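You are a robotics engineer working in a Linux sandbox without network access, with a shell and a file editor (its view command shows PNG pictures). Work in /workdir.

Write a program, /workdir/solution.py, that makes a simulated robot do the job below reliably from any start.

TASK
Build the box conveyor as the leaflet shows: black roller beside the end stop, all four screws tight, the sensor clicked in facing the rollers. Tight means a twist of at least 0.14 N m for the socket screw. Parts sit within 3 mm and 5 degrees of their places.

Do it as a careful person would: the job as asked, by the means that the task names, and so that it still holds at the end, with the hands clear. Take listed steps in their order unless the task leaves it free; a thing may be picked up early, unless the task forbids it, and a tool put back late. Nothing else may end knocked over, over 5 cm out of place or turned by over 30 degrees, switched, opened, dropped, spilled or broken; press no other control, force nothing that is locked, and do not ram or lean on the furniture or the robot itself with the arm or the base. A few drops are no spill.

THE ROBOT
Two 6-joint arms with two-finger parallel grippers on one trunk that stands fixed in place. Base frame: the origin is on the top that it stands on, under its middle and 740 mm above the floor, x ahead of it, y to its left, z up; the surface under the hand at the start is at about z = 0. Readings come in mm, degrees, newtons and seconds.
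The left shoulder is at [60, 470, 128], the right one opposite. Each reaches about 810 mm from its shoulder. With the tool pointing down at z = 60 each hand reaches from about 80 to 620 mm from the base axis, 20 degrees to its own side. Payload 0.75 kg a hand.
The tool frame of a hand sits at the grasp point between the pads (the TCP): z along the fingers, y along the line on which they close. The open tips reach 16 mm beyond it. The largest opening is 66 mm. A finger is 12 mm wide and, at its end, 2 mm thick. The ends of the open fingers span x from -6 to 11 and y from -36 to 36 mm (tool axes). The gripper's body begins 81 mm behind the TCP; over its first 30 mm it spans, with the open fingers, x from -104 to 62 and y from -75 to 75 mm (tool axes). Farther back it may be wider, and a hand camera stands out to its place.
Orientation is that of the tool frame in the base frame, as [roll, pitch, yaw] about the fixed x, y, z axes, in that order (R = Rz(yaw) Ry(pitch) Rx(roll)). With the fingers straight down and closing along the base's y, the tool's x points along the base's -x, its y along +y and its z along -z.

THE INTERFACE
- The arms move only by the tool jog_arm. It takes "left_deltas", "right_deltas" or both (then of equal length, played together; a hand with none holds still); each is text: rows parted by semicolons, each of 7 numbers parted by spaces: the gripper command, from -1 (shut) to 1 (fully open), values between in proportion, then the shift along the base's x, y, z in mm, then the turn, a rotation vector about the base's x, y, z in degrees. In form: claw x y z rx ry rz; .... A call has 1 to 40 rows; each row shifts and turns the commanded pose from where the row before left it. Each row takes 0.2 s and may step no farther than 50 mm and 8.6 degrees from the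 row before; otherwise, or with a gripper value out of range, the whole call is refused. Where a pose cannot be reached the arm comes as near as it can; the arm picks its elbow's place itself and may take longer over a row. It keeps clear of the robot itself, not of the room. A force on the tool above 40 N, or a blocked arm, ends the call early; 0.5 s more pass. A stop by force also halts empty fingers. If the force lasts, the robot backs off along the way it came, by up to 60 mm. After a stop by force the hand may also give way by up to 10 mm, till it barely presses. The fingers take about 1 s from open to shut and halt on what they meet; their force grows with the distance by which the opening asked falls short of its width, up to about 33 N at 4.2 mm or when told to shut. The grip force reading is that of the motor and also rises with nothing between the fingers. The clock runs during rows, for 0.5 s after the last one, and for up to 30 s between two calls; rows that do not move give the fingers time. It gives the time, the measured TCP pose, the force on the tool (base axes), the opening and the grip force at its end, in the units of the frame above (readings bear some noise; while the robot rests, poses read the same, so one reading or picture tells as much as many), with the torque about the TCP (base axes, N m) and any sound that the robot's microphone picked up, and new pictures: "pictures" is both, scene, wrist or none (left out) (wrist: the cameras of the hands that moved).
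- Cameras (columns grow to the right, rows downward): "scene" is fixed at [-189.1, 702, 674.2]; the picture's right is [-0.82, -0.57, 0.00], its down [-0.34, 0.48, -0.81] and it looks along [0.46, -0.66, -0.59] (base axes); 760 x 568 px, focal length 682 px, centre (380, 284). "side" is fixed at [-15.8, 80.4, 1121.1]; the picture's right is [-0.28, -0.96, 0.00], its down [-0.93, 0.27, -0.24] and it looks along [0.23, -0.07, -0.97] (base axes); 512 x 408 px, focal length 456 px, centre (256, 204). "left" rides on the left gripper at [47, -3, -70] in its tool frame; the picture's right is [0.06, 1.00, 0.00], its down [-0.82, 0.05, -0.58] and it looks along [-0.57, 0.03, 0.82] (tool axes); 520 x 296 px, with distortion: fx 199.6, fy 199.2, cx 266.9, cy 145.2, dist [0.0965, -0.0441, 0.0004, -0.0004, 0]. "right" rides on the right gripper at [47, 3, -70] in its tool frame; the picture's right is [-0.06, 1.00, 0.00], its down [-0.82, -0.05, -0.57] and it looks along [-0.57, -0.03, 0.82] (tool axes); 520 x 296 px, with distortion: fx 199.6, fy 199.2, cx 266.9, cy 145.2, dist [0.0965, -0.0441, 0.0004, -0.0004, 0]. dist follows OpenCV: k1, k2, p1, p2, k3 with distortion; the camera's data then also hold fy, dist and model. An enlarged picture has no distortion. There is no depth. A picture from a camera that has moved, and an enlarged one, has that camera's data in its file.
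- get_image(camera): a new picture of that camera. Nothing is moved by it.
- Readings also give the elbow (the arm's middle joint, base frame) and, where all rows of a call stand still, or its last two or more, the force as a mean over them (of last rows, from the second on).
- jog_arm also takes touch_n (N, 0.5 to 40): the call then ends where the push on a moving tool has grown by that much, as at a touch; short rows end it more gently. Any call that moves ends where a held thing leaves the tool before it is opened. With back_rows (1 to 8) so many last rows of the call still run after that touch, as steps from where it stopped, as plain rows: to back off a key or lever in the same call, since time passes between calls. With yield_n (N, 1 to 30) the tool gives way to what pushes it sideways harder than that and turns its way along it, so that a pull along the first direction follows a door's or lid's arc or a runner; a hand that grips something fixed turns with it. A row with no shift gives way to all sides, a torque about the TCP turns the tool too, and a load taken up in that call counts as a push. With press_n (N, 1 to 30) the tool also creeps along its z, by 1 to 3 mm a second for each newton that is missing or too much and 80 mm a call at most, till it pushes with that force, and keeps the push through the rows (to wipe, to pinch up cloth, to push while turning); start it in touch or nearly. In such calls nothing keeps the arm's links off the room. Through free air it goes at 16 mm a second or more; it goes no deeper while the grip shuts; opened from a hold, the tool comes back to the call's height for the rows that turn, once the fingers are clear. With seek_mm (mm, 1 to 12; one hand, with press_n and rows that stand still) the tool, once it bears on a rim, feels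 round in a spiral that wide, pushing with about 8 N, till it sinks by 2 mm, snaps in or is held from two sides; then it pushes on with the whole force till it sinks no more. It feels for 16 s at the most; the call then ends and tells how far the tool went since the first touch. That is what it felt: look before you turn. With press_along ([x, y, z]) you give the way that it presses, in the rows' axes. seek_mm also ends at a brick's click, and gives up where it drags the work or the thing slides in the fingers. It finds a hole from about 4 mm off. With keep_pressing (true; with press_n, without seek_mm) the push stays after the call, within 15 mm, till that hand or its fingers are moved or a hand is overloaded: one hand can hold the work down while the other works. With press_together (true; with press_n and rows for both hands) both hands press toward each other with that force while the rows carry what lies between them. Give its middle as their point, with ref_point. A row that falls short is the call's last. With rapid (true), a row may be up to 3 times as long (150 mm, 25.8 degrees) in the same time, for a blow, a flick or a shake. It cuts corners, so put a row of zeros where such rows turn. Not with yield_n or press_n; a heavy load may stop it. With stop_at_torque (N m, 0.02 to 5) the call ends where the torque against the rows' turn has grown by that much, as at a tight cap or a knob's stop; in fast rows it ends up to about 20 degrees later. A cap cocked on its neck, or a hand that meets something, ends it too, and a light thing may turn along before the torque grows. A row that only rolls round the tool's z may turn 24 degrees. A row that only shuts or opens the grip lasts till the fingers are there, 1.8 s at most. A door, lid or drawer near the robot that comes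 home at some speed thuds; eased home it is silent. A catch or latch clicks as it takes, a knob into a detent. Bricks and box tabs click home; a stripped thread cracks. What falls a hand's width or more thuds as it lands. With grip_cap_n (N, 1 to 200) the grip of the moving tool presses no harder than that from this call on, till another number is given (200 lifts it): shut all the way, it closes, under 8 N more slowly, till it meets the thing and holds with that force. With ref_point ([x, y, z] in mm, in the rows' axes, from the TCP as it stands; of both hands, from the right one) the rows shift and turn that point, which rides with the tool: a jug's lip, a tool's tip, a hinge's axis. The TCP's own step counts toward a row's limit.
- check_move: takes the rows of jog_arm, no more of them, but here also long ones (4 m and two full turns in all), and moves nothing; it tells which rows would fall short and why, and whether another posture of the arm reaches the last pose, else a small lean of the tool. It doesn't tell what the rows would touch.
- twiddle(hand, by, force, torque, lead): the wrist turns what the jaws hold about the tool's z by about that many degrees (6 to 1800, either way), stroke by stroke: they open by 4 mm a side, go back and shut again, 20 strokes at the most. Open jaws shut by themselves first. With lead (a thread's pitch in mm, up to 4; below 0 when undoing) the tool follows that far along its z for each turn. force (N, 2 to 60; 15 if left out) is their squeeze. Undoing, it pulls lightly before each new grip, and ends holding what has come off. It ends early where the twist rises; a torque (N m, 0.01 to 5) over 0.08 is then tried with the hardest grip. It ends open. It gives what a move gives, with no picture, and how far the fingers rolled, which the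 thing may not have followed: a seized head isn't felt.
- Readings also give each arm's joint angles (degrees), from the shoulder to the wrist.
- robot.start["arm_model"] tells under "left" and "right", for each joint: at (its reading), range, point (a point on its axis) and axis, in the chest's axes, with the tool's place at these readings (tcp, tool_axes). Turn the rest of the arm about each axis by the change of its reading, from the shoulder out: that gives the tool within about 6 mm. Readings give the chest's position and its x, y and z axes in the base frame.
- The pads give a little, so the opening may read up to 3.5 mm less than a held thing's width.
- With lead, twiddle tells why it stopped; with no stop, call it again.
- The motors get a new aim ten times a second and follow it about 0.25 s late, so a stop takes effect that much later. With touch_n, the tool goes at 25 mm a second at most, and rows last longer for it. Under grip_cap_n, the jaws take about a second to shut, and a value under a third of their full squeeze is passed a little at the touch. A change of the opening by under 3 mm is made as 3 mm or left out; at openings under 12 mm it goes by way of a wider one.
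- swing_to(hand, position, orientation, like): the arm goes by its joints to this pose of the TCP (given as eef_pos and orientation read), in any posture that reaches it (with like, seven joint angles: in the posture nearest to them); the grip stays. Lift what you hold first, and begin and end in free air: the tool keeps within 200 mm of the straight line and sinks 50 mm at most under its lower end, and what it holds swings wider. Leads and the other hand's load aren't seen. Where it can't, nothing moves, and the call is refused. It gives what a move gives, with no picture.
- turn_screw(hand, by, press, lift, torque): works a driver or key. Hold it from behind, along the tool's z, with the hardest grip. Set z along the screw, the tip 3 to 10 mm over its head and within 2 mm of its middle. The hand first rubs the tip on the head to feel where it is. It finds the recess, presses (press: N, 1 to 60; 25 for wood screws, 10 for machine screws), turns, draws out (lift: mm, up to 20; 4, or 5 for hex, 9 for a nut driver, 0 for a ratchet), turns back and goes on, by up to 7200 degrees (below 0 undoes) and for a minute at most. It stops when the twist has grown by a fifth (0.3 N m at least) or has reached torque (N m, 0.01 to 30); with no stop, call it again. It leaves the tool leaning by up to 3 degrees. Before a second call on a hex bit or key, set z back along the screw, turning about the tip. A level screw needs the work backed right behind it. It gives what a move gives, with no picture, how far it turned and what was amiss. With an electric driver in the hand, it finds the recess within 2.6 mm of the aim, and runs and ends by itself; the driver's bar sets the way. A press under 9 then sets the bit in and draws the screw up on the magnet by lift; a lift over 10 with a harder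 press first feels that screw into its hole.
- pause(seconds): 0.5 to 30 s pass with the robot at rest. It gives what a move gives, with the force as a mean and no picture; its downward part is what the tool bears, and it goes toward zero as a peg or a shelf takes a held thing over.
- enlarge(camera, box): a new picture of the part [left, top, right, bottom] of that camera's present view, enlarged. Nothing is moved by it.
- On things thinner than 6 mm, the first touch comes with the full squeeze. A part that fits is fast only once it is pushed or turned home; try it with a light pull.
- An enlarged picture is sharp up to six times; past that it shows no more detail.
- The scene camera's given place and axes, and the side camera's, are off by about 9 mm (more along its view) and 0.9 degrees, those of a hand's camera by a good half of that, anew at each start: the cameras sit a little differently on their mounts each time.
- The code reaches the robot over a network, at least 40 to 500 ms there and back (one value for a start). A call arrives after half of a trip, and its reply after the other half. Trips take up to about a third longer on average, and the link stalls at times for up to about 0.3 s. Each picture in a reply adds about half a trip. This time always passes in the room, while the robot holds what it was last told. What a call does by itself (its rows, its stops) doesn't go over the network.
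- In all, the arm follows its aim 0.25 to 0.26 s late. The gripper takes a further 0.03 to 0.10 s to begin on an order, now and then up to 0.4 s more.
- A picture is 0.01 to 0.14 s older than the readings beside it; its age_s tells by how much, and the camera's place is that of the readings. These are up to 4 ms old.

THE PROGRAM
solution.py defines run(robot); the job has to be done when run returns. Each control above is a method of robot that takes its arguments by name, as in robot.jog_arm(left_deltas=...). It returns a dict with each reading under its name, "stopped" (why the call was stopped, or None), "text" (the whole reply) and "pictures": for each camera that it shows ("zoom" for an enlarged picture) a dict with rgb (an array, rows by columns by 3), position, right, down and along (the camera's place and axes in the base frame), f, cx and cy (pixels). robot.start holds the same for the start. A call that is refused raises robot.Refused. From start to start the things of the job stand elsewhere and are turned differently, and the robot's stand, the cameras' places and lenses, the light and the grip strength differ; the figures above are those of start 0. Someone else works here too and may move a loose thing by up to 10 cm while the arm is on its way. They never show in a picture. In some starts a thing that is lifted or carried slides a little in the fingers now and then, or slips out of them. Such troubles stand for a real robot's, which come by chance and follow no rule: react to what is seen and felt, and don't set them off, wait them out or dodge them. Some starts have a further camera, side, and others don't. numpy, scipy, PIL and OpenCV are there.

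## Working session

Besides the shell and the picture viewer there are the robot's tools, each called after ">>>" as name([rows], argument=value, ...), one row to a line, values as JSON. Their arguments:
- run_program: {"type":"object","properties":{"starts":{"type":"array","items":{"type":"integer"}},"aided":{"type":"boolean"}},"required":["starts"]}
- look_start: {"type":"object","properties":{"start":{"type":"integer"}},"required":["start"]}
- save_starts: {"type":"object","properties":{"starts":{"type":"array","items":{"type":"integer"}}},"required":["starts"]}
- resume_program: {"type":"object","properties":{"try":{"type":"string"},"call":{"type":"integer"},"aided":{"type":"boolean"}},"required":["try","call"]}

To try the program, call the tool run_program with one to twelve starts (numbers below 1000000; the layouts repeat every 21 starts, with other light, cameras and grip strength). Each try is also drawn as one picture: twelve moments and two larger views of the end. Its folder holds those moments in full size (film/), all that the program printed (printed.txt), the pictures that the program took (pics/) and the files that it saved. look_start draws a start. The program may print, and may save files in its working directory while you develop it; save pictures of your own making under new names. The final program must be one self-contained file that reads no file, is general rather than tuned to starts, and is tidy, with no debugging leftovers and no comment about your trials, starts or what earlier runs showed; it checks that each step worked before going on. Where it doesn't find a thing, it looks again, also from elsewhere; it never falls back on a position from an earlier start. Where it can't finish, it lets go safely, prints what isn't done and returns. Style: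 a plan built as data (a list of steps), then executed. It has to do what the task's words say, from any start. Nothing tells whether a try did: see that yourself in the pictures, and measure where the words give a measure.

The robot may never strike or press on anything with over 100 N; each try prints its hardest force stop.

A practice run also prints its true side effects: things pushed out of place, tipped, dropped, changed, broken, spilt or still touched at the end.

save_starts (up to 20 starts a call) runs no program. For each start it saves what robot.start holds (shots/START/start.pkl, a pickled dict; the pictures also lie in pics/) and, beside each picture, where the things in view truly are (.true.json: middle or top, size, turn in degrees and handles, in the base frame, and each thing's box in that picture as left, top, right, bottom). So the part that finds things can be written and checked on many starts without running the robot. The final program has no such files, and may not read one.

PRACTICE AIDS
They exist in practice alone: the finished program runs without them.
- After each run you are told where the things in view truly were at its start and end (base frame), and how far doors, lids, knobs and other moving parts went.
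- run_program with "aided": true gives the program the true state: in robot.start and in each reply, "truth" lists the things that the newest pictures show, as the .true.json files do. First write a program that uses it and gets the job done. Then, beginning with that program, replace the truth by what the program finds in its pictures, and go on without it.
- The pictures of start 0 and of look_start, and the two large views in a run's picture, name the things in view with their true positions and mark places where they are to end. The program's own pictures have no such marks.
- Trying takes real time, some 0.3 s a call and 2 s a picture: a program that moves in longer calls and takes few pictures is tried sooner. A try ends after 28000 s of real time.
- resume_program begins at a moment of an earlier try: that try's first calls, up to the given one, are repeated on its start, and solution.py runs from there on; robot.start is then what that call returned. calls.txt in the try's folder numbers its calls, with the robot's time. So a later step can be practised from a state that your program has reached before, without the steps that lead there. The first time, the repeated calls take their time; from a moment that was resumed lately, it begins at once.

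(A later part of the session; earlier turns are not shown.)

```bash
cd /workdir; cat head.py; cat src/h_arm.py; cat body.py; cat rec.py
```

```text
"""Builds the box conveyor: finds the parts with the hand cameras, then works through PLAN and checks every step."""
import re
from contextlib import suppress
from itertools import product

import cv2
import numpy as np
from scipy.linalg import block_diag
from scipy.spatial.transform import Rotation

RAD = np.pi / 180
X, Y, Z = np.eye(3)


# ---------------------------------------------------------------- moving an arm

NO_MOVE = np.array([0.03, 0.04, 0.06, 0.1, 0.1, 0.12])
WIDEST = 66.0
STIFFNESS = np.array([2.7, 2.7, 2.7, 0.4, 0.4, 0.4])  # N m per degree


class Trouble(Exception):
    """A move or a check went wrong; the step is to be tried anew."""


class Drive:
    """Keeps track of the commanded pose, and learns by how much a command must lead each joint against friction and sag."""

    FRICTION, UNDER_LOAD, SAG = (0.16, 0.35, 0.3, 0.15, 0.27, 0.2), (0, 0.87, 0.3, 0, 0, 0), (0, -1.45, -0.6, 0, -0.8, 0)
    NEARBY, LOST = 0.17, spread(5, 5, 8, 1.0, 1.0, 0.6)

    def __init__(self, links, q):
        self.links, self.x = links, np.r_[self.FRICTION, self.UNDER_LOAD, self.SAG, np.zeros(6)]
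        self.cover = spread(*np.repeat((0.06, 0.08, 0.2, self.NEARBY, 0), 6))
        self.restart(q)

    def restart(self, q):
        """The robot has set the commanded pose by itself, somewhere near these joint angles."""
        self.aim = self.links.chain(q + self.lead(q, np.zeros(6)))[1]
        self.cover[24:] = self.cover[:, 24:] = 0
        self.cover[24:, 24:] = self.LOST

    def terms(self, q, signs):
        levers = self.links.levers(*self.links.chain(q))[1]
        return np.hstack([np.diag(signs), np.diag(signs * np.abs(levers)), np.diag(levers), np.eye(6)])

    def lead(self, q, signs):
        return self.terms(q, signs) @ self.x

    def travel(self, degrees):
        keep = np.r_[np.ones(18), np.full(6, 0.93 * np.exp(-degrees / 40)), np.ones(6)]
        self.x *= keep[:24]
        self.cover = self.cover * np.outer(keep, keep) + np.diag(1 - keep ** 2) * self.NEARBY ** 2

    def learn(self, q, signs):
        """Takes in where the joints have come to rest after moving freely in these directions."""
        frames, tool = self.links.chain(q)
        axes = self.links.levers(frames, tool)[0]
        J = np.vstack([np.cross(axes, tool[:3, 3] - frames[:, :3, 3]).T * RAD, tool[:3, :3].T @ axes.T])
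        H = np.c_[self.terms(q, signs), -np.linalg.pinv(J, 1e-3)][signs != 0]
        miss = (self.links.joints(self.aim) - q - self.lead(q, signs))[signs != 0]
        self.cover[24:, 24:] += self.LOST * (np.abs(miss[:3]).max() > 1.0)
        gain = self.cover @ H.T @ np.linalg.inv(H @ self.cover @ H.T + np.diag(0.08 ** 2 + (miss / 4) ** 2))
        step, self.cover = gain @ miss, self.cover - gain @ H @ self.cover
        self.x, self.aim = self.x + step[:24], shift(*step[24:27]) @ self.aim @ turn(*step[27:])


class Arm:
    """One arm. Goals are true poses of the tool."""

    def __init__(self, robot, side, belief, sounds):
        self.robot, self.side, self.sign, self.sounds = robot, side, 1 if side == "left" else -1, sounds
        self.links = Links(robot.start["arm_model"][side], np.array(robot.start["chest position"]))
        self.calibration = Calibration(self.links, belief)
        self.take(robot.start)
        self.eye = Eye(self.calibration, inv(self.reading) @ camera_pose(robot.start["pictures"][side]))
        self.drive, self.opening = Drive(self.links, self.q), WIDEST
        self.part = self.hold = self.taken = self.origin = self.spot = None
        self.misses = 0

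    def take(self, reply):
        axes = Rotation.from_euler("xyz", reply[self.side + "_orientation"], degrees=True).as_matrix()
        self.reading = pose(reply[self.side + "_eef_pos"], axes)
        self.q, self.gap = self.links.joints(self.reading), reply[self.side + "_finger_gap"]
        return reply

    def listen(self, reply):
        self.sounds += re.findall("[a-z]+", str(reply.get("heard", "")))
        return reply

    @property
    def tool(self):
        return self.calibration.true(self.reading)

    def joints_for(self, goal):
        return self.links.joints(self.calibration.reading_for(goal))

    def picture(self, box=(0, 0, 520, 296)):
        return self.listen(self.robot.enlarge(camera=self.side, box=[int(v) for v in box]))["pictures"]["zoom"]

    def rows(self, steps):
        claw = 2 * self.opening / WIDEST - 1
        return {self.side + "_deltas": ";".join(" ".join(f"{v:.4f}" for v in (claw, *step)) for step in steps)}

    def jog(self, steps):
        return self.take(self.listen(self.robot.jog_arm(**self.rows(steps), pictures="none")))

    def check(self, joints):
        """Asks the robot about a path that folds the arm close to its own foot."""
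        path = [q for a, b in zip([self.q] + joints, joints) for q in np.linspace(a, b, 5)[1:]]
        poses = np.array([self.drive.aim, *self.links.tools(np.array(path))])
        if self.links.fold_room(poses[1:], self.gap).min() < 25:
            if "fall short" in self.robot.check_move(**self.rows([gap_to(a, b) for a, b in zip(poses, poses[1:])]))["text"]:
                raise Trouble(f"the {self.side} hand cannot get there")

    def play(self, steps, aim):
        reply, self.drive.aim = self.jog(steps), aim
        if reply["stopped"] or "out of reach" in reply["text"]:
            self.drive.restart(self.q)
            raise Trouble(f"the {self.side} arm was stopped: {reply['stopped'] or 'out of reach'}")
        return reply

    def command(self, path, pace):
        """Plays commanded joint angles, cut into rows of at most pace mm."""
        rows = [self.links.joints(self.drive.aim)]
        for q in path:
            way = gap_to(*self.links.tools(np.array([rows[-1], q])))
            turning = max(np.linalg.norm(way[3:]), np.abs(q - rows[-1]).max())
            rows += list(np.linspace(rows[-1], q, 1 + int(np.ceil(max(np.linalg.norm(way[:3]) / pace, turning / 6.5, 1))))[1:])
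        poses = [self.drive.aim]
        for T in self.links.tools(np.array(rows[1:])):
            way = gap_to(poses[-1], T)
            count = int(max(np.linalg.norm(way[:3]) / 48, np.linalg.norm(way[3:]) / 8.3)) + 1
            poses += [moved(poses[-1], way * k / count) for k in range(1, count + 1)]
        for first in range(0, len(poses) - 1, 40):
            reply = self.play([gap_to(a, b) for a, b in zip(poses[first:], poses[first + 1:first + 41])], poses[:first + 41][-1])
        return reply

    def follow(self, joints, pace=28.0, free=True):
        """Moves the joints through waypoints; a tool that is not free pushes by what it falls short."""
        drive, before, path = self.drive, self.q, []
        drive.travel(np.abs(joints[-1] - before).max())
        lead = self.links.joints(drive.aim) - before
        for q in joints:
            signs = np.sign(q - before) * (np.abs(q - before) > NO_MOVE)
            q = np.where(signs != 0, q, before)
            low, high = drive.lead(q, -np.ones(6)), drive.lead(q, np.ones(6))
            new = np.where(signs > 0, high, np.where(signs < 0, low, np.clip(lead, low, high)))
            if np.abs(new - lead).max() > 0.5:
                path.append(before + lead + 0.8 * (new - lead))
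            path.append(q + new)
            before, lead = q, new
        reply = self.command(path, pace)
        if free and signs.any():
            drive.learn(self.q, signs)
        return reply

    def slide(self, goal, pace=14.0, free=True):
        """Moves the tool in a straight line."""
        start = self.tool
        way = gap_to(start, goal)
        count = int(np.linalg.norm(way[:3]) / pace) + 1
        return self.follow([self.joints_for(moved(start, way * k / count)) for k in range(1, count + 1)], free=free)

    def settle(self, goal, tolerance=0.6, tries=5):
        """Corrects the tool's pose till it is near enough, and tells how far off it stays."""
        for left in range(tries, -1, -1):
            miss = gap_to(self.tool, goal)
            off = max(np.linalg.norm(miss[:3]), np.linalg.norm(miss[3:]))
            if off < tolerance or not left:
                return off
            self.slide(goal)

    def relax(self):
        """Takes the command back to where the joints push neither way."""
        self.command([self.q + self.drive.lead(self.q, np.zeros(6))], 28.0)

    def push(self, q, force):
        """Leads each joint from these angles by just so much that the blocked tool pushes straight down, with about that force."""
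        torques = self.links.levers(*self.links.chain(q))[1] * force / 2
        self.command([q + self.drive.lead(q, np.sign(torques) * (np.abs(torques) > 0.1)) + torques / STIFFNESS], 4.0)

    def roll(self, degrees):
        """Turns the tool about its own axis, and tells the twist that it then exerts."""
        count = int(abs(degrees) / 20) + 1
        reply = self.play([np.r_[0, 0, 0, self.drive.aim[:3, 2] * degrees / count]] * count, self.drive.aim @ turn(z=degrees))
        return -self.reading[:3, 2] @ reply[self.side + "_wrist_torque"]

    def open(self, opening):
        self.opening = float(np.clip(opening, 0, WIDEST))
        if self.jog(np.zeros((1, 6)))["stopped"]:
            self.drive.restart(self.q)

    def load(self):
        """The pose of the part in the hand."""
        return self.tool @ inv(self.hold.T)
import io, os
RESUME = 'RESUMEPATH'
STOP = STOPAT
SKIP = [SKIPLIST]
def _ids():
    return {k: v for k, v in globals().items() if isinstance(v, Kind) or (isinstance(v, type) and v.__module__ == Kind.__module__)} | {'PLAN%d' % k: s for k, s in enumerate(PLAN)}
def save_state(job, k, name):
    ids = {id(v): n for n, v in _ids().items()}; ids[id(job.robot)] = 'robot'
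    class P(pickle.Pickler):
        def persistent_id(s, o): return ids.get(id(o))
    with open(name, 'wb') as f: P(f).dump((k, job))
def load_state(name, robot):
    ids = dict(_ids(), robot=robot)
    class U(pickle.Unpickler):
        def persistent_load(s, n): return ids[n]
    return U(open(name, 'rb')).load()
CUR = {}
def spy(cls, name, after):
    f = getattr(cls, name)
    def g(self, *a, **k):
        r = f(self, *a, **k); after(self, r, *a, **k); return r
    setattr(cls, name, g)
def fmt(v, d=1): return ' '.join('%.*f' % (d, x) for x in v)
NAMES = {'black roller': 'brake roller', 'rail': 'guide rail', 'screw': 'socket screw', 'sensor': 'box sensor'}
def near(kind, T):
    c = [t['centre'] + [t['tilt']] for t in REC[0].truth if t['name'] == NAMES.get(kind.name, kind.name) and 'centre' in t]
    return min(c, key=lambda p: np.linalg.norm(p[:3] - T[:3, 3])) if c else None
def terr(kind, T):
    p = near(kind, T)
    return fmt(T[:3, 3] - p[:3]) if p else '-'
def where(arm):
    job, step = CUR['job'], CUR['step']
    if arm.part and step.kind is arm.part:
        S = job.world.frame.T @ step.seat; L = arm.load()
        if np.linalg.norm(L[:3, 3] - S[:3, 3]) < 70:
            e = apply(inv(job.world.frame.T), apply(L, arm.part.spine[[0, -1]])); h = apply(step.seat, arm.part.spine[[0, -1]])
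            d = min((e - h, e[::-1] - h), key=np.linalg.norm)
            return 'seat ' + fmt(d.mean(0)) + ' ends ' + fmt((d[1] - d[0]) / 2)
    return 'tool ' + fmt(arm.tool[:3, 3])
def seatpos():
    return fmt((CUR['job'].world.frame.T @ CUR['step'].seat)[:2, 3]) if CUR['step'].kind else ''
def instrument():
    spy(Arm, 'follow', lambda a, r, J, *x, **k: note('   move', a.side[0], where(a), 'miss', fmt(a.reading[:3, 3] - a.links.chain(J[-1])[1][:3, 3]), 'F', fmt(r[a.side + '_ft_force'], 0), r.get('heard') or ''))
    spy(Arm, 'push', lambda a, r, q, f: note('   push', f, fmt(a.reading[:3, 3]), a.sounds[-2:], near(SENSOR, a.tool)))
    spy(Arm, 'open', lambda a, r, o: note('   open', a.side[0], o, 'gap %.1f' % a.gap))
    spy(Job, 'measure', lambda j, r, a, *f: note('  measure', r, where(a), 'hold', fmt(untwist(inv(a.hold.T))), 'err', terr(a.part, a.load()), 'S', seatpos(), 'q', fmt(a.q[1:], 0), *CUR['fits'][-2:]))
    spy(World, 'confirm', lambda w, r, v, t, *x: note('  confirm', r, t.kind.name, fmt(t.T[:3, 3]), 'err', terr(t.kind, t.T), 'fits', *CUR['fits'][-1:]))
    spy(Job, 'gauge', lambda j, r, a, k, *x: note('  gauge', float(r), 'truth', near(SCREW, j.world.frame.T @ k.seat), 'fits', *CUR['fits'][-5:]))
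    spy(World, 'search', lambda w, r, v, k, *x: k in PARTS and note('  search', k.name, len(v), [fmt(t.T[:3, 3], 0) for t in w.of(k)]))
    spy(Planner, 'first_move', lambda p, m, *x, **k: m.arm and note(" plan", m.arm.side, m.thing.kind.name, fmt(m.thing.T[:3, 3]), 'cost %.0f' % m.cost, 'tilt %.0f' % np.degrees(np.arccos(-m.tool()[2, 2] * .99999)),
        'hold', fmt(untwist(inv(m.hold.T)), 0), 'open', m.hold.opening, 'spot', m.spot is not None and fmt(m.spot[:3, 3], 0)))
    spy(Planner, 'rake', lambda p, r, t: note(' rake', r[0].side, fmt(t.T[:3, 3]), 'way', fmt(r[2][:2, 3]), 'truth', near(t.kind, t.T)))
    spy(Planner, 'way_aside', lambda p, r, h, t: note(' aside', fmt(h.T[:3, 3]), r is not None and fmt(r[:2, 3])))
    spy(Job, 'stroke', lambda j, r, a, t: note('  stroke', len(t), 'z', a.reading[2, 3], 'gap', a.gap, fmt(r, 2)))
    spy(World, 'is_home', lambda w, r, *a: note('  home', r, *CUR['fits'][-5:]))
    spy(Eye, 'tune', lambda e, r, *a: note('  tune', float(r), fmt(e.gains, 2)))
    f0 = refine; CUR['fits'] = []
    def refine2(kind, *a, **k):
        f = f0(kind, *a, **k); CUR['fits'] = CUR['fits'][-5:] + ['%s:%.2f/%d/%.1f' % (kind.name[:3], f.share, f.count, f.fill)]; return f
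    globals()['refine'] = refine2
    globals()['print'] = lambda *a: note('!!', *a)
#EXTRA
def run(robot):
    robot = Rec(robot); REC.append(robot); instrument(); first = 0
    open('src.py', 'w').write(open(__file__).read())
    if RESUME:
        first, job = load_state(RESUME, robot)
    else: job = Job(robot)
    CUR['job'] = job; out = []
    for t in job.world.things: t.confirmed = getattr(t, 'confirmed', False)
    job.holder_moved = getattr(job, 'holder_moved', False)
    try:
        for k, step in enumerate(PLAN):
            if k < first or k in SKIP: continue
            if k >= STOP: break
            CUR['step'] = step; note('STEP', k, step.name); t0 = robot.t0 = robot.t
            if k: save_state(job, k, 'state%02d_%d.pkl' % (k, robot.n))
            ok = job.do(step); out.append('%d%s' % (robot.t - t0, '' if ok else 'FAIL'))
            if not ok: break
        else: k += 1
        save_state(job, k, 'state%02d_%d_end.pkl' % (k, robot.n))
    except Exception:
        note(traceback.format_exc()); out.append('EXC')
    import builtins; builtins.print(*out)


# ---- development only
import pickle, time, traceback
def _pack(r):
    r = dict(r)
    if r.get('pictures'):
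        r['pictures'] = {c: dict(p, rgb=cv2.imencode('.png', p['rgb'])[1]) for c, p in r['pictures'].items()}
    return r
class Rec:
    def __init__(s, robot):
        s._r = robot; s.start = robot.start; s.Refused = robot.Refused; s._f = open('log.pkl', 'wb'); s.n = 0; s.t = s.t0 = robot.start.get('t', 0); s.truth = []
        pickle.dump(('start', {}, _pack(robot.start)), s._f)
    def __getattr__(s, name):
        def call(**k):
            s.n += 1
            if s.t - getattr(s, 't0', 0) > 700: raise RuntimeError('step too long')
            try: r = getattr(s._r, name)(**k)
            except s.Refused as e:
                pickle.dump((name, k, {'refused': str(e)}), s._f); s._f.flush(); note('REFUSED', name, e); raise
            pickle.dump((name, k, _pack(r)), s._f); s._f.flush(); s.t = r.get('t', s.t); s.truth = r.get('truth') or s.truth
            return r
        return call
_N = []
def note(*a):
    np.set_printoptions(precision=2, suppress=True, linewidth=200)
    if not _N: _N.append(open('notes.txt', 'w'))
    __import__('builtins').print('%d %.0fs' % (REC[0].n, REC[0].t), *['%.2f' % v if isinstance(v, float) else v for v in a], file=_N[0], flush=True)
REC = []
```

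```bash
cd /workdir; cat src/i_world.py
```

```text
# ---------------------------------------------------------------- the things on the table

SEATED_COVER = spread(0.7, 0.7, 0.7, 0.5, 0.5, 0.5)
TRUNK_RIM = 56.0
FLOORS = (0, 16, 55)  # the table, the top of the holder, and the top of the frame


def sighted(view, points, blockers):
    """Which of the points a view shows."""
    ahead = (points - view.T[:3, 3]) @ view.T[:3, 2] > 20
    return ahead & view.shows(view.project(points), 1) & ~hidden(view.T[:3, 3], points, blockers)


def refine(kind, views, guess, cover, blockers, start=None):
    """Fits a kind of thing by all its edges, from a start or else from the guess and from where its colour is."""
    distance, sway = np.linalg.norm(guess[:3, 3] - views[0].T[:3, 3]), np.sqrt(cover[0, 0])
    blur = min(np.sqrt(np.trace(cover[:3, :3])) + np.sqrt(np.trace(cover[3:, 3:])) * RAD * kind.length / 3, kind.radius) / distance

    def rough(layer, f):
        return Fit(kind.shape, views, guess, cover, blockers, layer, [w for w in (20, 12, 7, 4, 2.5) if w < 1.5 * blur * f]).T

    def best(starts):
        fits = [Fit(kind.shape, views, guess, cover, blockers, "plain", (2.5, 1.5, 1.0), T) for T in starts]
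        return max(fits, key=lambda f: f.score - 0.5 * f.surprise)

    starts, sharpest = [guess if start is None else start], max(view.f for view in views)
    if start is None and blur * views[0].f > 2:
        starts.append(rough(kind.layer, views[0].f))
    if start is None and sharpest > 1.2 * views[0].f and kind.length < 60:
        starts += [rough("plain", sharpest), rough("dark" if kind is SCREW else kind.layer, sharpest)]
    fit = best(starts)
    if kind in (RAIL, *ROLLERS):
        fit = best([fit.T @ shift(x) for x in (0, 4, -4, 8, -8, 12, -12) if abs(x) < 3 * sway])
    fit.fill = 1.0
    if kind.layer not in ("plain", "wood"):
        points, covers = apply(fit.T, kind.spine), blockers + kind.shape.placed(fit.T)[1:] * (kind is SENSOR)
        values = np.hstack([v.sample(kind.layer, v.project(points)[None])[0][sighted(v, points, covers)] for v in views])
        fit.fill = values.mean() if len(values) else 0.0
    coloured = fit.fill > 0.4 or (kind is SCREW and fit.share > 0.76 and fit.count > 50)
    fit.good = fit.share > (0.47 if kind in ROLLERS else 0.6) and fit.support > 12 and coloured
    return fit


def likeliest(kind, views, T, blockers):
    """The best fit among the lookalikes of a pose; that pose is preferred a little. A sensor that lies on its lens
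    shows which end that is only by its slope, and only to a slanting view."""
    fits = [refine(kind, views, guess, kind.cover, blockers) for guess in kind.lookalikes(T)]
    telling = (kind is SENSOR) * ramp(np.linalg.norm(unit(T[:3, 3] - views[0].T[:3, 3])[:2]), 0.25, 0.4)
    slopes = [np.linalg.norm(gap_to(f.T, kind.flat(f.T))[3:]) * (kind.lowest(f.T) < 6) for f in fits]
    merits = [f.score + f.count * (0.07 * (f is fits[0]) - 0.3 * telling * ramp(slope, 4, 12)) for f, slope in zip(fits, slopes)]
    return fits[np.argmax(merits)]


def tumbled(kind, views, T, blockers):
    """The best pose for a small thing that may have turned any way at about this place."""
    cover = spread(6, 6, 6, 15, 15, 15)
    starts = [pose(T[:3, 3], axes) for axes in Rotation.random(100, 0).as_matrix()]
    rough = sorted((Fit(kind.shape, views[:1], start, cover, blockers, kind.layer, (7, 4, 2.5)) for start in starts), key=lambda f: -f.score)
    return max((refine(kind, views, f.T, cover, blockers) for f in rough[:10]), key=lambda f: f.score).T


def faces(T, eye):
    """Whether a sensor at this pose turns its lens towards the eye."""
    return unit(apply(inv(T), eye) - LENS)[1] < -0.3


def shows_lens(view, T):
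    """Whether a view shows something other than the orange housing where the lens of a sensor at this pose belongs."""
    points = apply(T, LENS + 3 * np.array([X, -X, Z, -Z]))
    return faces(T, view.T[:3, 3]) and sighted(view, points, []).all() and view.sample("orange", view.project(points)[None]).mean() < 0.3


def cradled(rest, place, T):
    """The pose in the notches of a rest at that place for a roller near T, or None if it does not lie there."""
    there = inv(place) @ T
    if abs(there[0, 3]) < rest.length / 2 - 8 and abs(there[1, 3]) < 20 and abs(there[1, 0]) > 0.98:
        return shift(*apply(place, there[0, 3] * X)[:2], 22) @ turn(z=heading(T[:3, 0]))
    return None


class Thing:
    size = 6

    def __init__(self, kind, T):
        self.kind, self.T, self.sighted, self.misses, self.confirmed = kind, T, T, 0, False

    def adjust(self, step):
        self.T = self.T @ twist(step)

    def solids(self):
        return self.kind.bulk.placed(self.T)


class World:
    """Where the frame and the things are; every sighting also improves the calibration of the arm."""

    def __init__(self, belief, arms):
        self.belief, self.things, self.seated, self.refuted = belief, [], [], []
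        self.frame = self.top = self.bare = None
        posts = Shape().cylinder(TRUNK_RIM, 0, 45, 12).cylinder(42, 0, 110, 12).cylinder(24, 0, 1000, 12)
        for arm in arms:
            base = shift(*arm.links.shoulder[:2])
            posts.cylinder(112, 0, 16, 12, T=base).cylinder(80, 0, 62, 12, T=base).cylinder(58, 0, 170, 12, T=base)
        self.room = posts.solids

    def solids(self, but=()):
        return self.room + [s for thing in self.things if thing not in but for s in thing.solids()]

    def blockers(self, but=()):
        """The solids that may hide something."""
        return self.room + [s for thing in self.things if thing not in but for s in thing.kind.shape.placed(thing.T)]

    def add(self, kind, T):
        self.things.append(Thing(kind, T))
        self.put(self.things[-1], T)
        return self.things[-1]

    def put(self, thing, T):
        """Starts anew on a thing's pose; its height follows from what bears it, where that is plain."""
        kind, cover = thing.kind, thing.kind.cover
        if kind in ROLLERS:
            T = T @ turn(x=-np.degrees(np.arctan2(T[2, 1], T[2, 2])))
        if kind in PARTS:
            borne = self.borne(thing, T)
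            if borne is None:
                T = raised(T, max(-kind.lowest(T), 0))
            else:
                T, axes = borne, adjoint(pose(axes=borne[:3, :3].T))
                cover = axes @ spread(5, 5, 0.5, 0.7, 0.7, 6) @ axes.T
        thing.T = T
        self.belief.add(thing, cover)

    def borne(self, thing, T):
        """The pose near T of a part that lies flat on the table, or of a roller in the notches of its rest."""
        kind, flat = thing.kind, thing.kind.flat(T)
        points = apply(flat, kind.spine)
        for rest in self.of(*ROLLER_RESTS) if kind in ROLLERS else ():
            if cradled(rest.kind, rest.T, T) is not None:
                return cradled(rest.kind, rest.T, T)
        under = np.vstack([points * (1, 1, 0) + z * Z for z in (2, 5)])
        near = np.abs(points - apply(T, kind.spine)).max() < (11 if kind in ROLLERS else 5.5)
        return flat if near and clearances(under[None], 0.0, self.solids([thing])).min() > 2 else None

    def remove(self, thing):
        self.belief.drop(thing)
        self.things.remove(thing)

    def observe(self, views, thing, start=None, blockers=()):
        """Fits a thing in views that were taken at one pose; a good fit is taken in."""
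        view, calibration = views[0], views[0].eye.calibration
        calibration.travel(view.reading)
        for each in views:
            each.eye.correct(each)
        H = np.zeros((6, len(self.belief.cover)))
        H[:, self.belief.slots(thing)] = np.eye(6)
        H[:, self.belief.slots(calibration)] = -adjoint(inv(thing.T) @ view.tool) @ calibration.model(view.reading)[1]
        cover = 2 * H @ self.belief.cover @ H.T
        fit = refine(thing.kind, views, thing.T, cover, self.blockers([thing]) + list(blockers), start)
        if fit.good:
            self.belief.learn(H, fit.information, (fit.information + np.linalg.inv(cover)) @ untwist(inv(thing.T) @ fit.T))
            for each in views:
                each.eye.correct(each)
        return fit

    def find_frame(self, views):
        """Finds the frame in the first views of a hand that is not yet calibrated."""
        outline = Kind("outline", Shape().box((-178, 200), (-82, 82), (0, 1)), "grey", [], np.ones(6))
        T = Chart(views, "grey", WALL_TOP, 4, box=(60, 560, -450, 450)).matches(outline, np.eye(4), -1, 1)[0][1]
        sway, chance = np.array([18, 10, 10, 2.5, 2.5, 2]), np.random.default_rng(0)
        starts = [T @ turn(z=180 * k) @ twist(chance.normal(size=6) * sway * (k > 1)) for k in range(24)]
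        frame = frame_kind()
        fits = [Fit(frame.shape, views, start, spread(*1.5 * sway), widths=(12, 7, 4, 2.5)) for start in starts]
        T = max(fits, key=lambda f: f.support - 0.6 * f.count).T
        fit = Fit(frame.shape, views[:1], T, spread(9, 9, 9, 2, 2, 2), widths=(7, 4, 2.5, 1.5))
        if fit.share < 0.65 or fit.support < 80:
            return False
        self.frame = self.frame or self.add(frame, shift(*T[:2, 3]) @ turn(z=heading(T[:3, 0])))
        return self.observe(views[:1], self.frame, fit.T).good

    def find_room(self, views):
        """Finds the table top, the wall along its right edge, and the leaflet: the largest pale patch behind the frame."""
        self.bare = Chart(views, "table", 0, 4)
        top = self.bare.largest_patch()
        self.top = cv2.convexHull(top[top[:, 0] < 610, :2].astype(np.float32))[:, 0]
        edge = max(top[np.abs(top[:, 0] - x) < 60, 1].min() for x in (320, 440)) - 5
        self.room += Shape().box((-400, 900), (edge - 100, edge), (0, 1000)).solids
        x = self.frame.T[0, 3]
        patch = Chart(views, "grey", 0, 4, self.solids(), (x + 100, x + 360, -350, 350)).largest_patch()
        foot = patch[patch[:, 0] < patch[:, 0].min() + 60]
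        T = shift(foot[:, 0].min() + 5, (foot[:, 1].min() + foot[:, 1].max()) / 2) @ turn(z=-90)
        self.room += LEAFLET.bulk.placed(Fit(LEAFLET.shape, views, T, LEAFLET.cover, self.solids(), widths=(12, 7, 4, 2)).T)

    def of(self, *kinds):
        return [thing for thing in self.things if thing.kind in kinds]

    def missing(self, kind):
        return kind.count - len(self.of(kind)) - sum(step.kind is kind for step in self.seated)

    def leads(self, views, kind, floors):
        """Where the colours suggest a thing of this kind, lying at one of these heights."""
        for floor, rest in [(floor, rest) for floor in floors for rest in kind.rests[:1 if floor else 2]]:
            level, rest = floor + 0.7 * kind.bulk.placed(rest)[0][1][:, 2].max() + 1, raised(rest, floor)
            if kind in ROLLER_RESTS:
                chart = Chart(views, kind.layer, level + 6, 4, self.room + self.frame.solids())
                chart.values = closed(chart.values, 5)
                chart.confine(self.top, [s for thing in self.things if thing.kind.layer == "wood" for s in thing.solids()])
            else:
                chart = Chart(views, kind.layer, level, 2 if kind.length < 60 else 4, self.solids())
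            yield from chart.confine(self.top, self.room).matches(kind, rest, 0.2, self.missing(kind) + (12 if kind is SCREW else 3))

    def can_rest(self, kind, T, but=()):
        """Whether a thing can be at this pose: not in the table, not in the air, and a screw on its tip only in its holder."""
        if kind is SCREW and T[2, 2] > 0.7:
            return T[2, 3] < 30 and all((np.abs(apply(inv(holder.T), T[:3, 3])[:2]) < (98, 12)).all() for holder in self.of(HOLDER))
        borne = kind.lowest(T) < 18 or clearances(apply(T, kind.spine)[None], kind.radius, self.solids(but)).min() < 5
        return kind.lowest(T) > -8 and borne

    def lies_loose(self, thing):
        """Whether a thing is small and lies on the table or on the floor of the frame."""
        return thing.kind.length < 110 and thing.kind.lowest(thing.T) < 10 and not (thing.kind is SCREW and thing.T[2, 2] > 0.7)

    def search(self, views, kind, least=0.66, floors=FLOORS[:1]):
        """Adds the things of a kind that the views show and that are not known yet."""
        fits, solids = [], self.solids()
        for match, T in self.leads(views, kind, floors) if self.missing(kind) else ():
            near = sorted(views, key=lambda v: np.linalg.norm(v.T[:3, 3] - T[:3, 3]))
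            near = [v for v in near if sighted(v, apply(raised(T, 30 * (kind.layer == "wood")), kind.spine), solids).mean() > 0.2][:5]
            for guess in kind.lookalikes(T) if near else ():
                fit = refine(kind, near, guess, kind.cover, solids)
                refuted = sum(np.linalg.norm(place - fit.T[:3, 3]) < 12 for place in self.refuted)
                if fit.good and self.can_rest(kind, fit.T) and fit.share > min(least + 0.05 * max(refuted - 1, 0), 0.8) - 0.4 * max(match - 0.5, 0):
                    load = sum(kind in ROLLER_RESTS and cradled(kind, fit.T, roller.T) is not None for roller in self.of(*ROLLERS))
                    fits.append(((fit.share - 0.45) ** 2 * fit.fill * (match + 0.3) * (1 + 2 * load), fit.T))
        for _, T in sorted(fits, key=lambda f: -f[0]):
            if self.missing(kind) and not self.taken(kind, T):
                self.add(kind, T)

    def taken(self, kind, T):
        """Whether this place is filled by a known thing, or nearly by a seated part of the same kind."""
        others = [s for thing in self.things if kind.layer != "wood" or thing.kind.layer == "wood" for s in thing.solids()]
        twins = [s for step in self.seated if step.kind is kind for s in kind.bulk.placed(self.frame.T @ step.seat)]
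        points = apply(T, kind.spine)[:, None]
        room = np.hstack([clearances(points, -1.0, others), clearances(points, 0.7 * kind.radius, twins)])
        return (room.min(1, initial=20) < 0).mean() > 0.6

    def find_all(self, views):
        """Finds the large things, improves the calibration on them, and then finds all things anew."""
        for kind in LARGE:
            self.search(views, kind)
        for view in views:
            self.tie(view)
        for thing in self.of(*LARGE):
            self.remove(thing)
        for kind in LARGE + LARGE + (SCREW,):
            self.search([view.eye.correct(view) for view in views], kind)
        for thing in self.of(*PARTS):
            self.put(thing, thing.sighted)

    def tie(self, view):
        """Observes every large thing with clear edges that a view shows well."""
        for thing in self.things:
            points = apply(raised(thing.T, 10), thing.kind.spine)
            if np.linalg.norm(thing.T[:3, 3] - view.T[:3, 3]) < 400 and thing.kind not in (SCREW, STEEL_ROLLER):
                if sighted(view, points, [] if thing is self.frame else self.solids([thing])).mean() > 0.3:
                    self.observe([view], thing)

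    def confirm(self, views, thing):
        """Fits a loose thing anew, allowing for a small move and for a mistaken turn; tells whether it is still there."""
        kind, level, blockers = thing.kind, adjoint(pose(axes=thing.T[:3, :3].T)), self.blockers([thing])
        self.belief.fade(thing, np.ones(6), level @ spread(2, 2, 0.2, 0.2, 0.2, 2) @ level.T)
        best = likeliest(kind, views, thing.T, blockers)
        if (best.share < 0.7 or not best.good) and kind.length < 110:
            other = likeliest(kind, views, tumbled(kind, views, thing.T, blockers), blockers)
            if other.good and other.share > max(best.share * best.good + 0.04, 0.72) and self.can_rest(kind, other.T, [thing]):
                best = other
        if best.good and np.abs(gap_to(thing.T, best.T)).max() > 8:
            self.put(thing, best.T)
        thing.confirmed = best.good and self.observe(views, thing, best.T).good
        return thing.confirmed

    def is_home(self, views, thing, seat):
        """Whether a part fits the pictures in its seat at least as well as when it is caught on the way in."""
        kind, T, blockers = thing.kind, self.frame.T @ seat, self.blockers([thing])
        homes = [refine(kind, views, raised(T, -depth), SEATED_COVER, blockers) for depth in ((0, 2.5, 5) if kind is SCREW else (0,))]
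        home, caught = max(homes, key=lambda f: f.score), [raised(T, kind.entry)]
        if kind.length > 60:
            caught += [raised(T, kind.entry / 2) @ turn(y=k * kind.entry / kind.length / RAD) for k in (1, -1)]
        rivals = [refine(kind, views, start, 2 * SEATED_COVER, blockers, start).score for start in caught]
        return home.good and home.score > max(rivals) - 0.02 * home.count and (kind is not SENSOR or shows_lens(views[-1], home.T))

    def build_in(self, thing, step):
        """From now on a part counts as a piece of the frame."""
        self.remove(thing)
        self.seated.append(step)
        self.frame.kind = frame_kind(self.seated)

    def take_out(self, step):
        """A part that was seated counts as a loose thing again."""
        self.seated.remove(step)
        self.frame.kind = frame_kind(self.seated)
        self.add(step.kind, self.frame.T @ step.seat)
```

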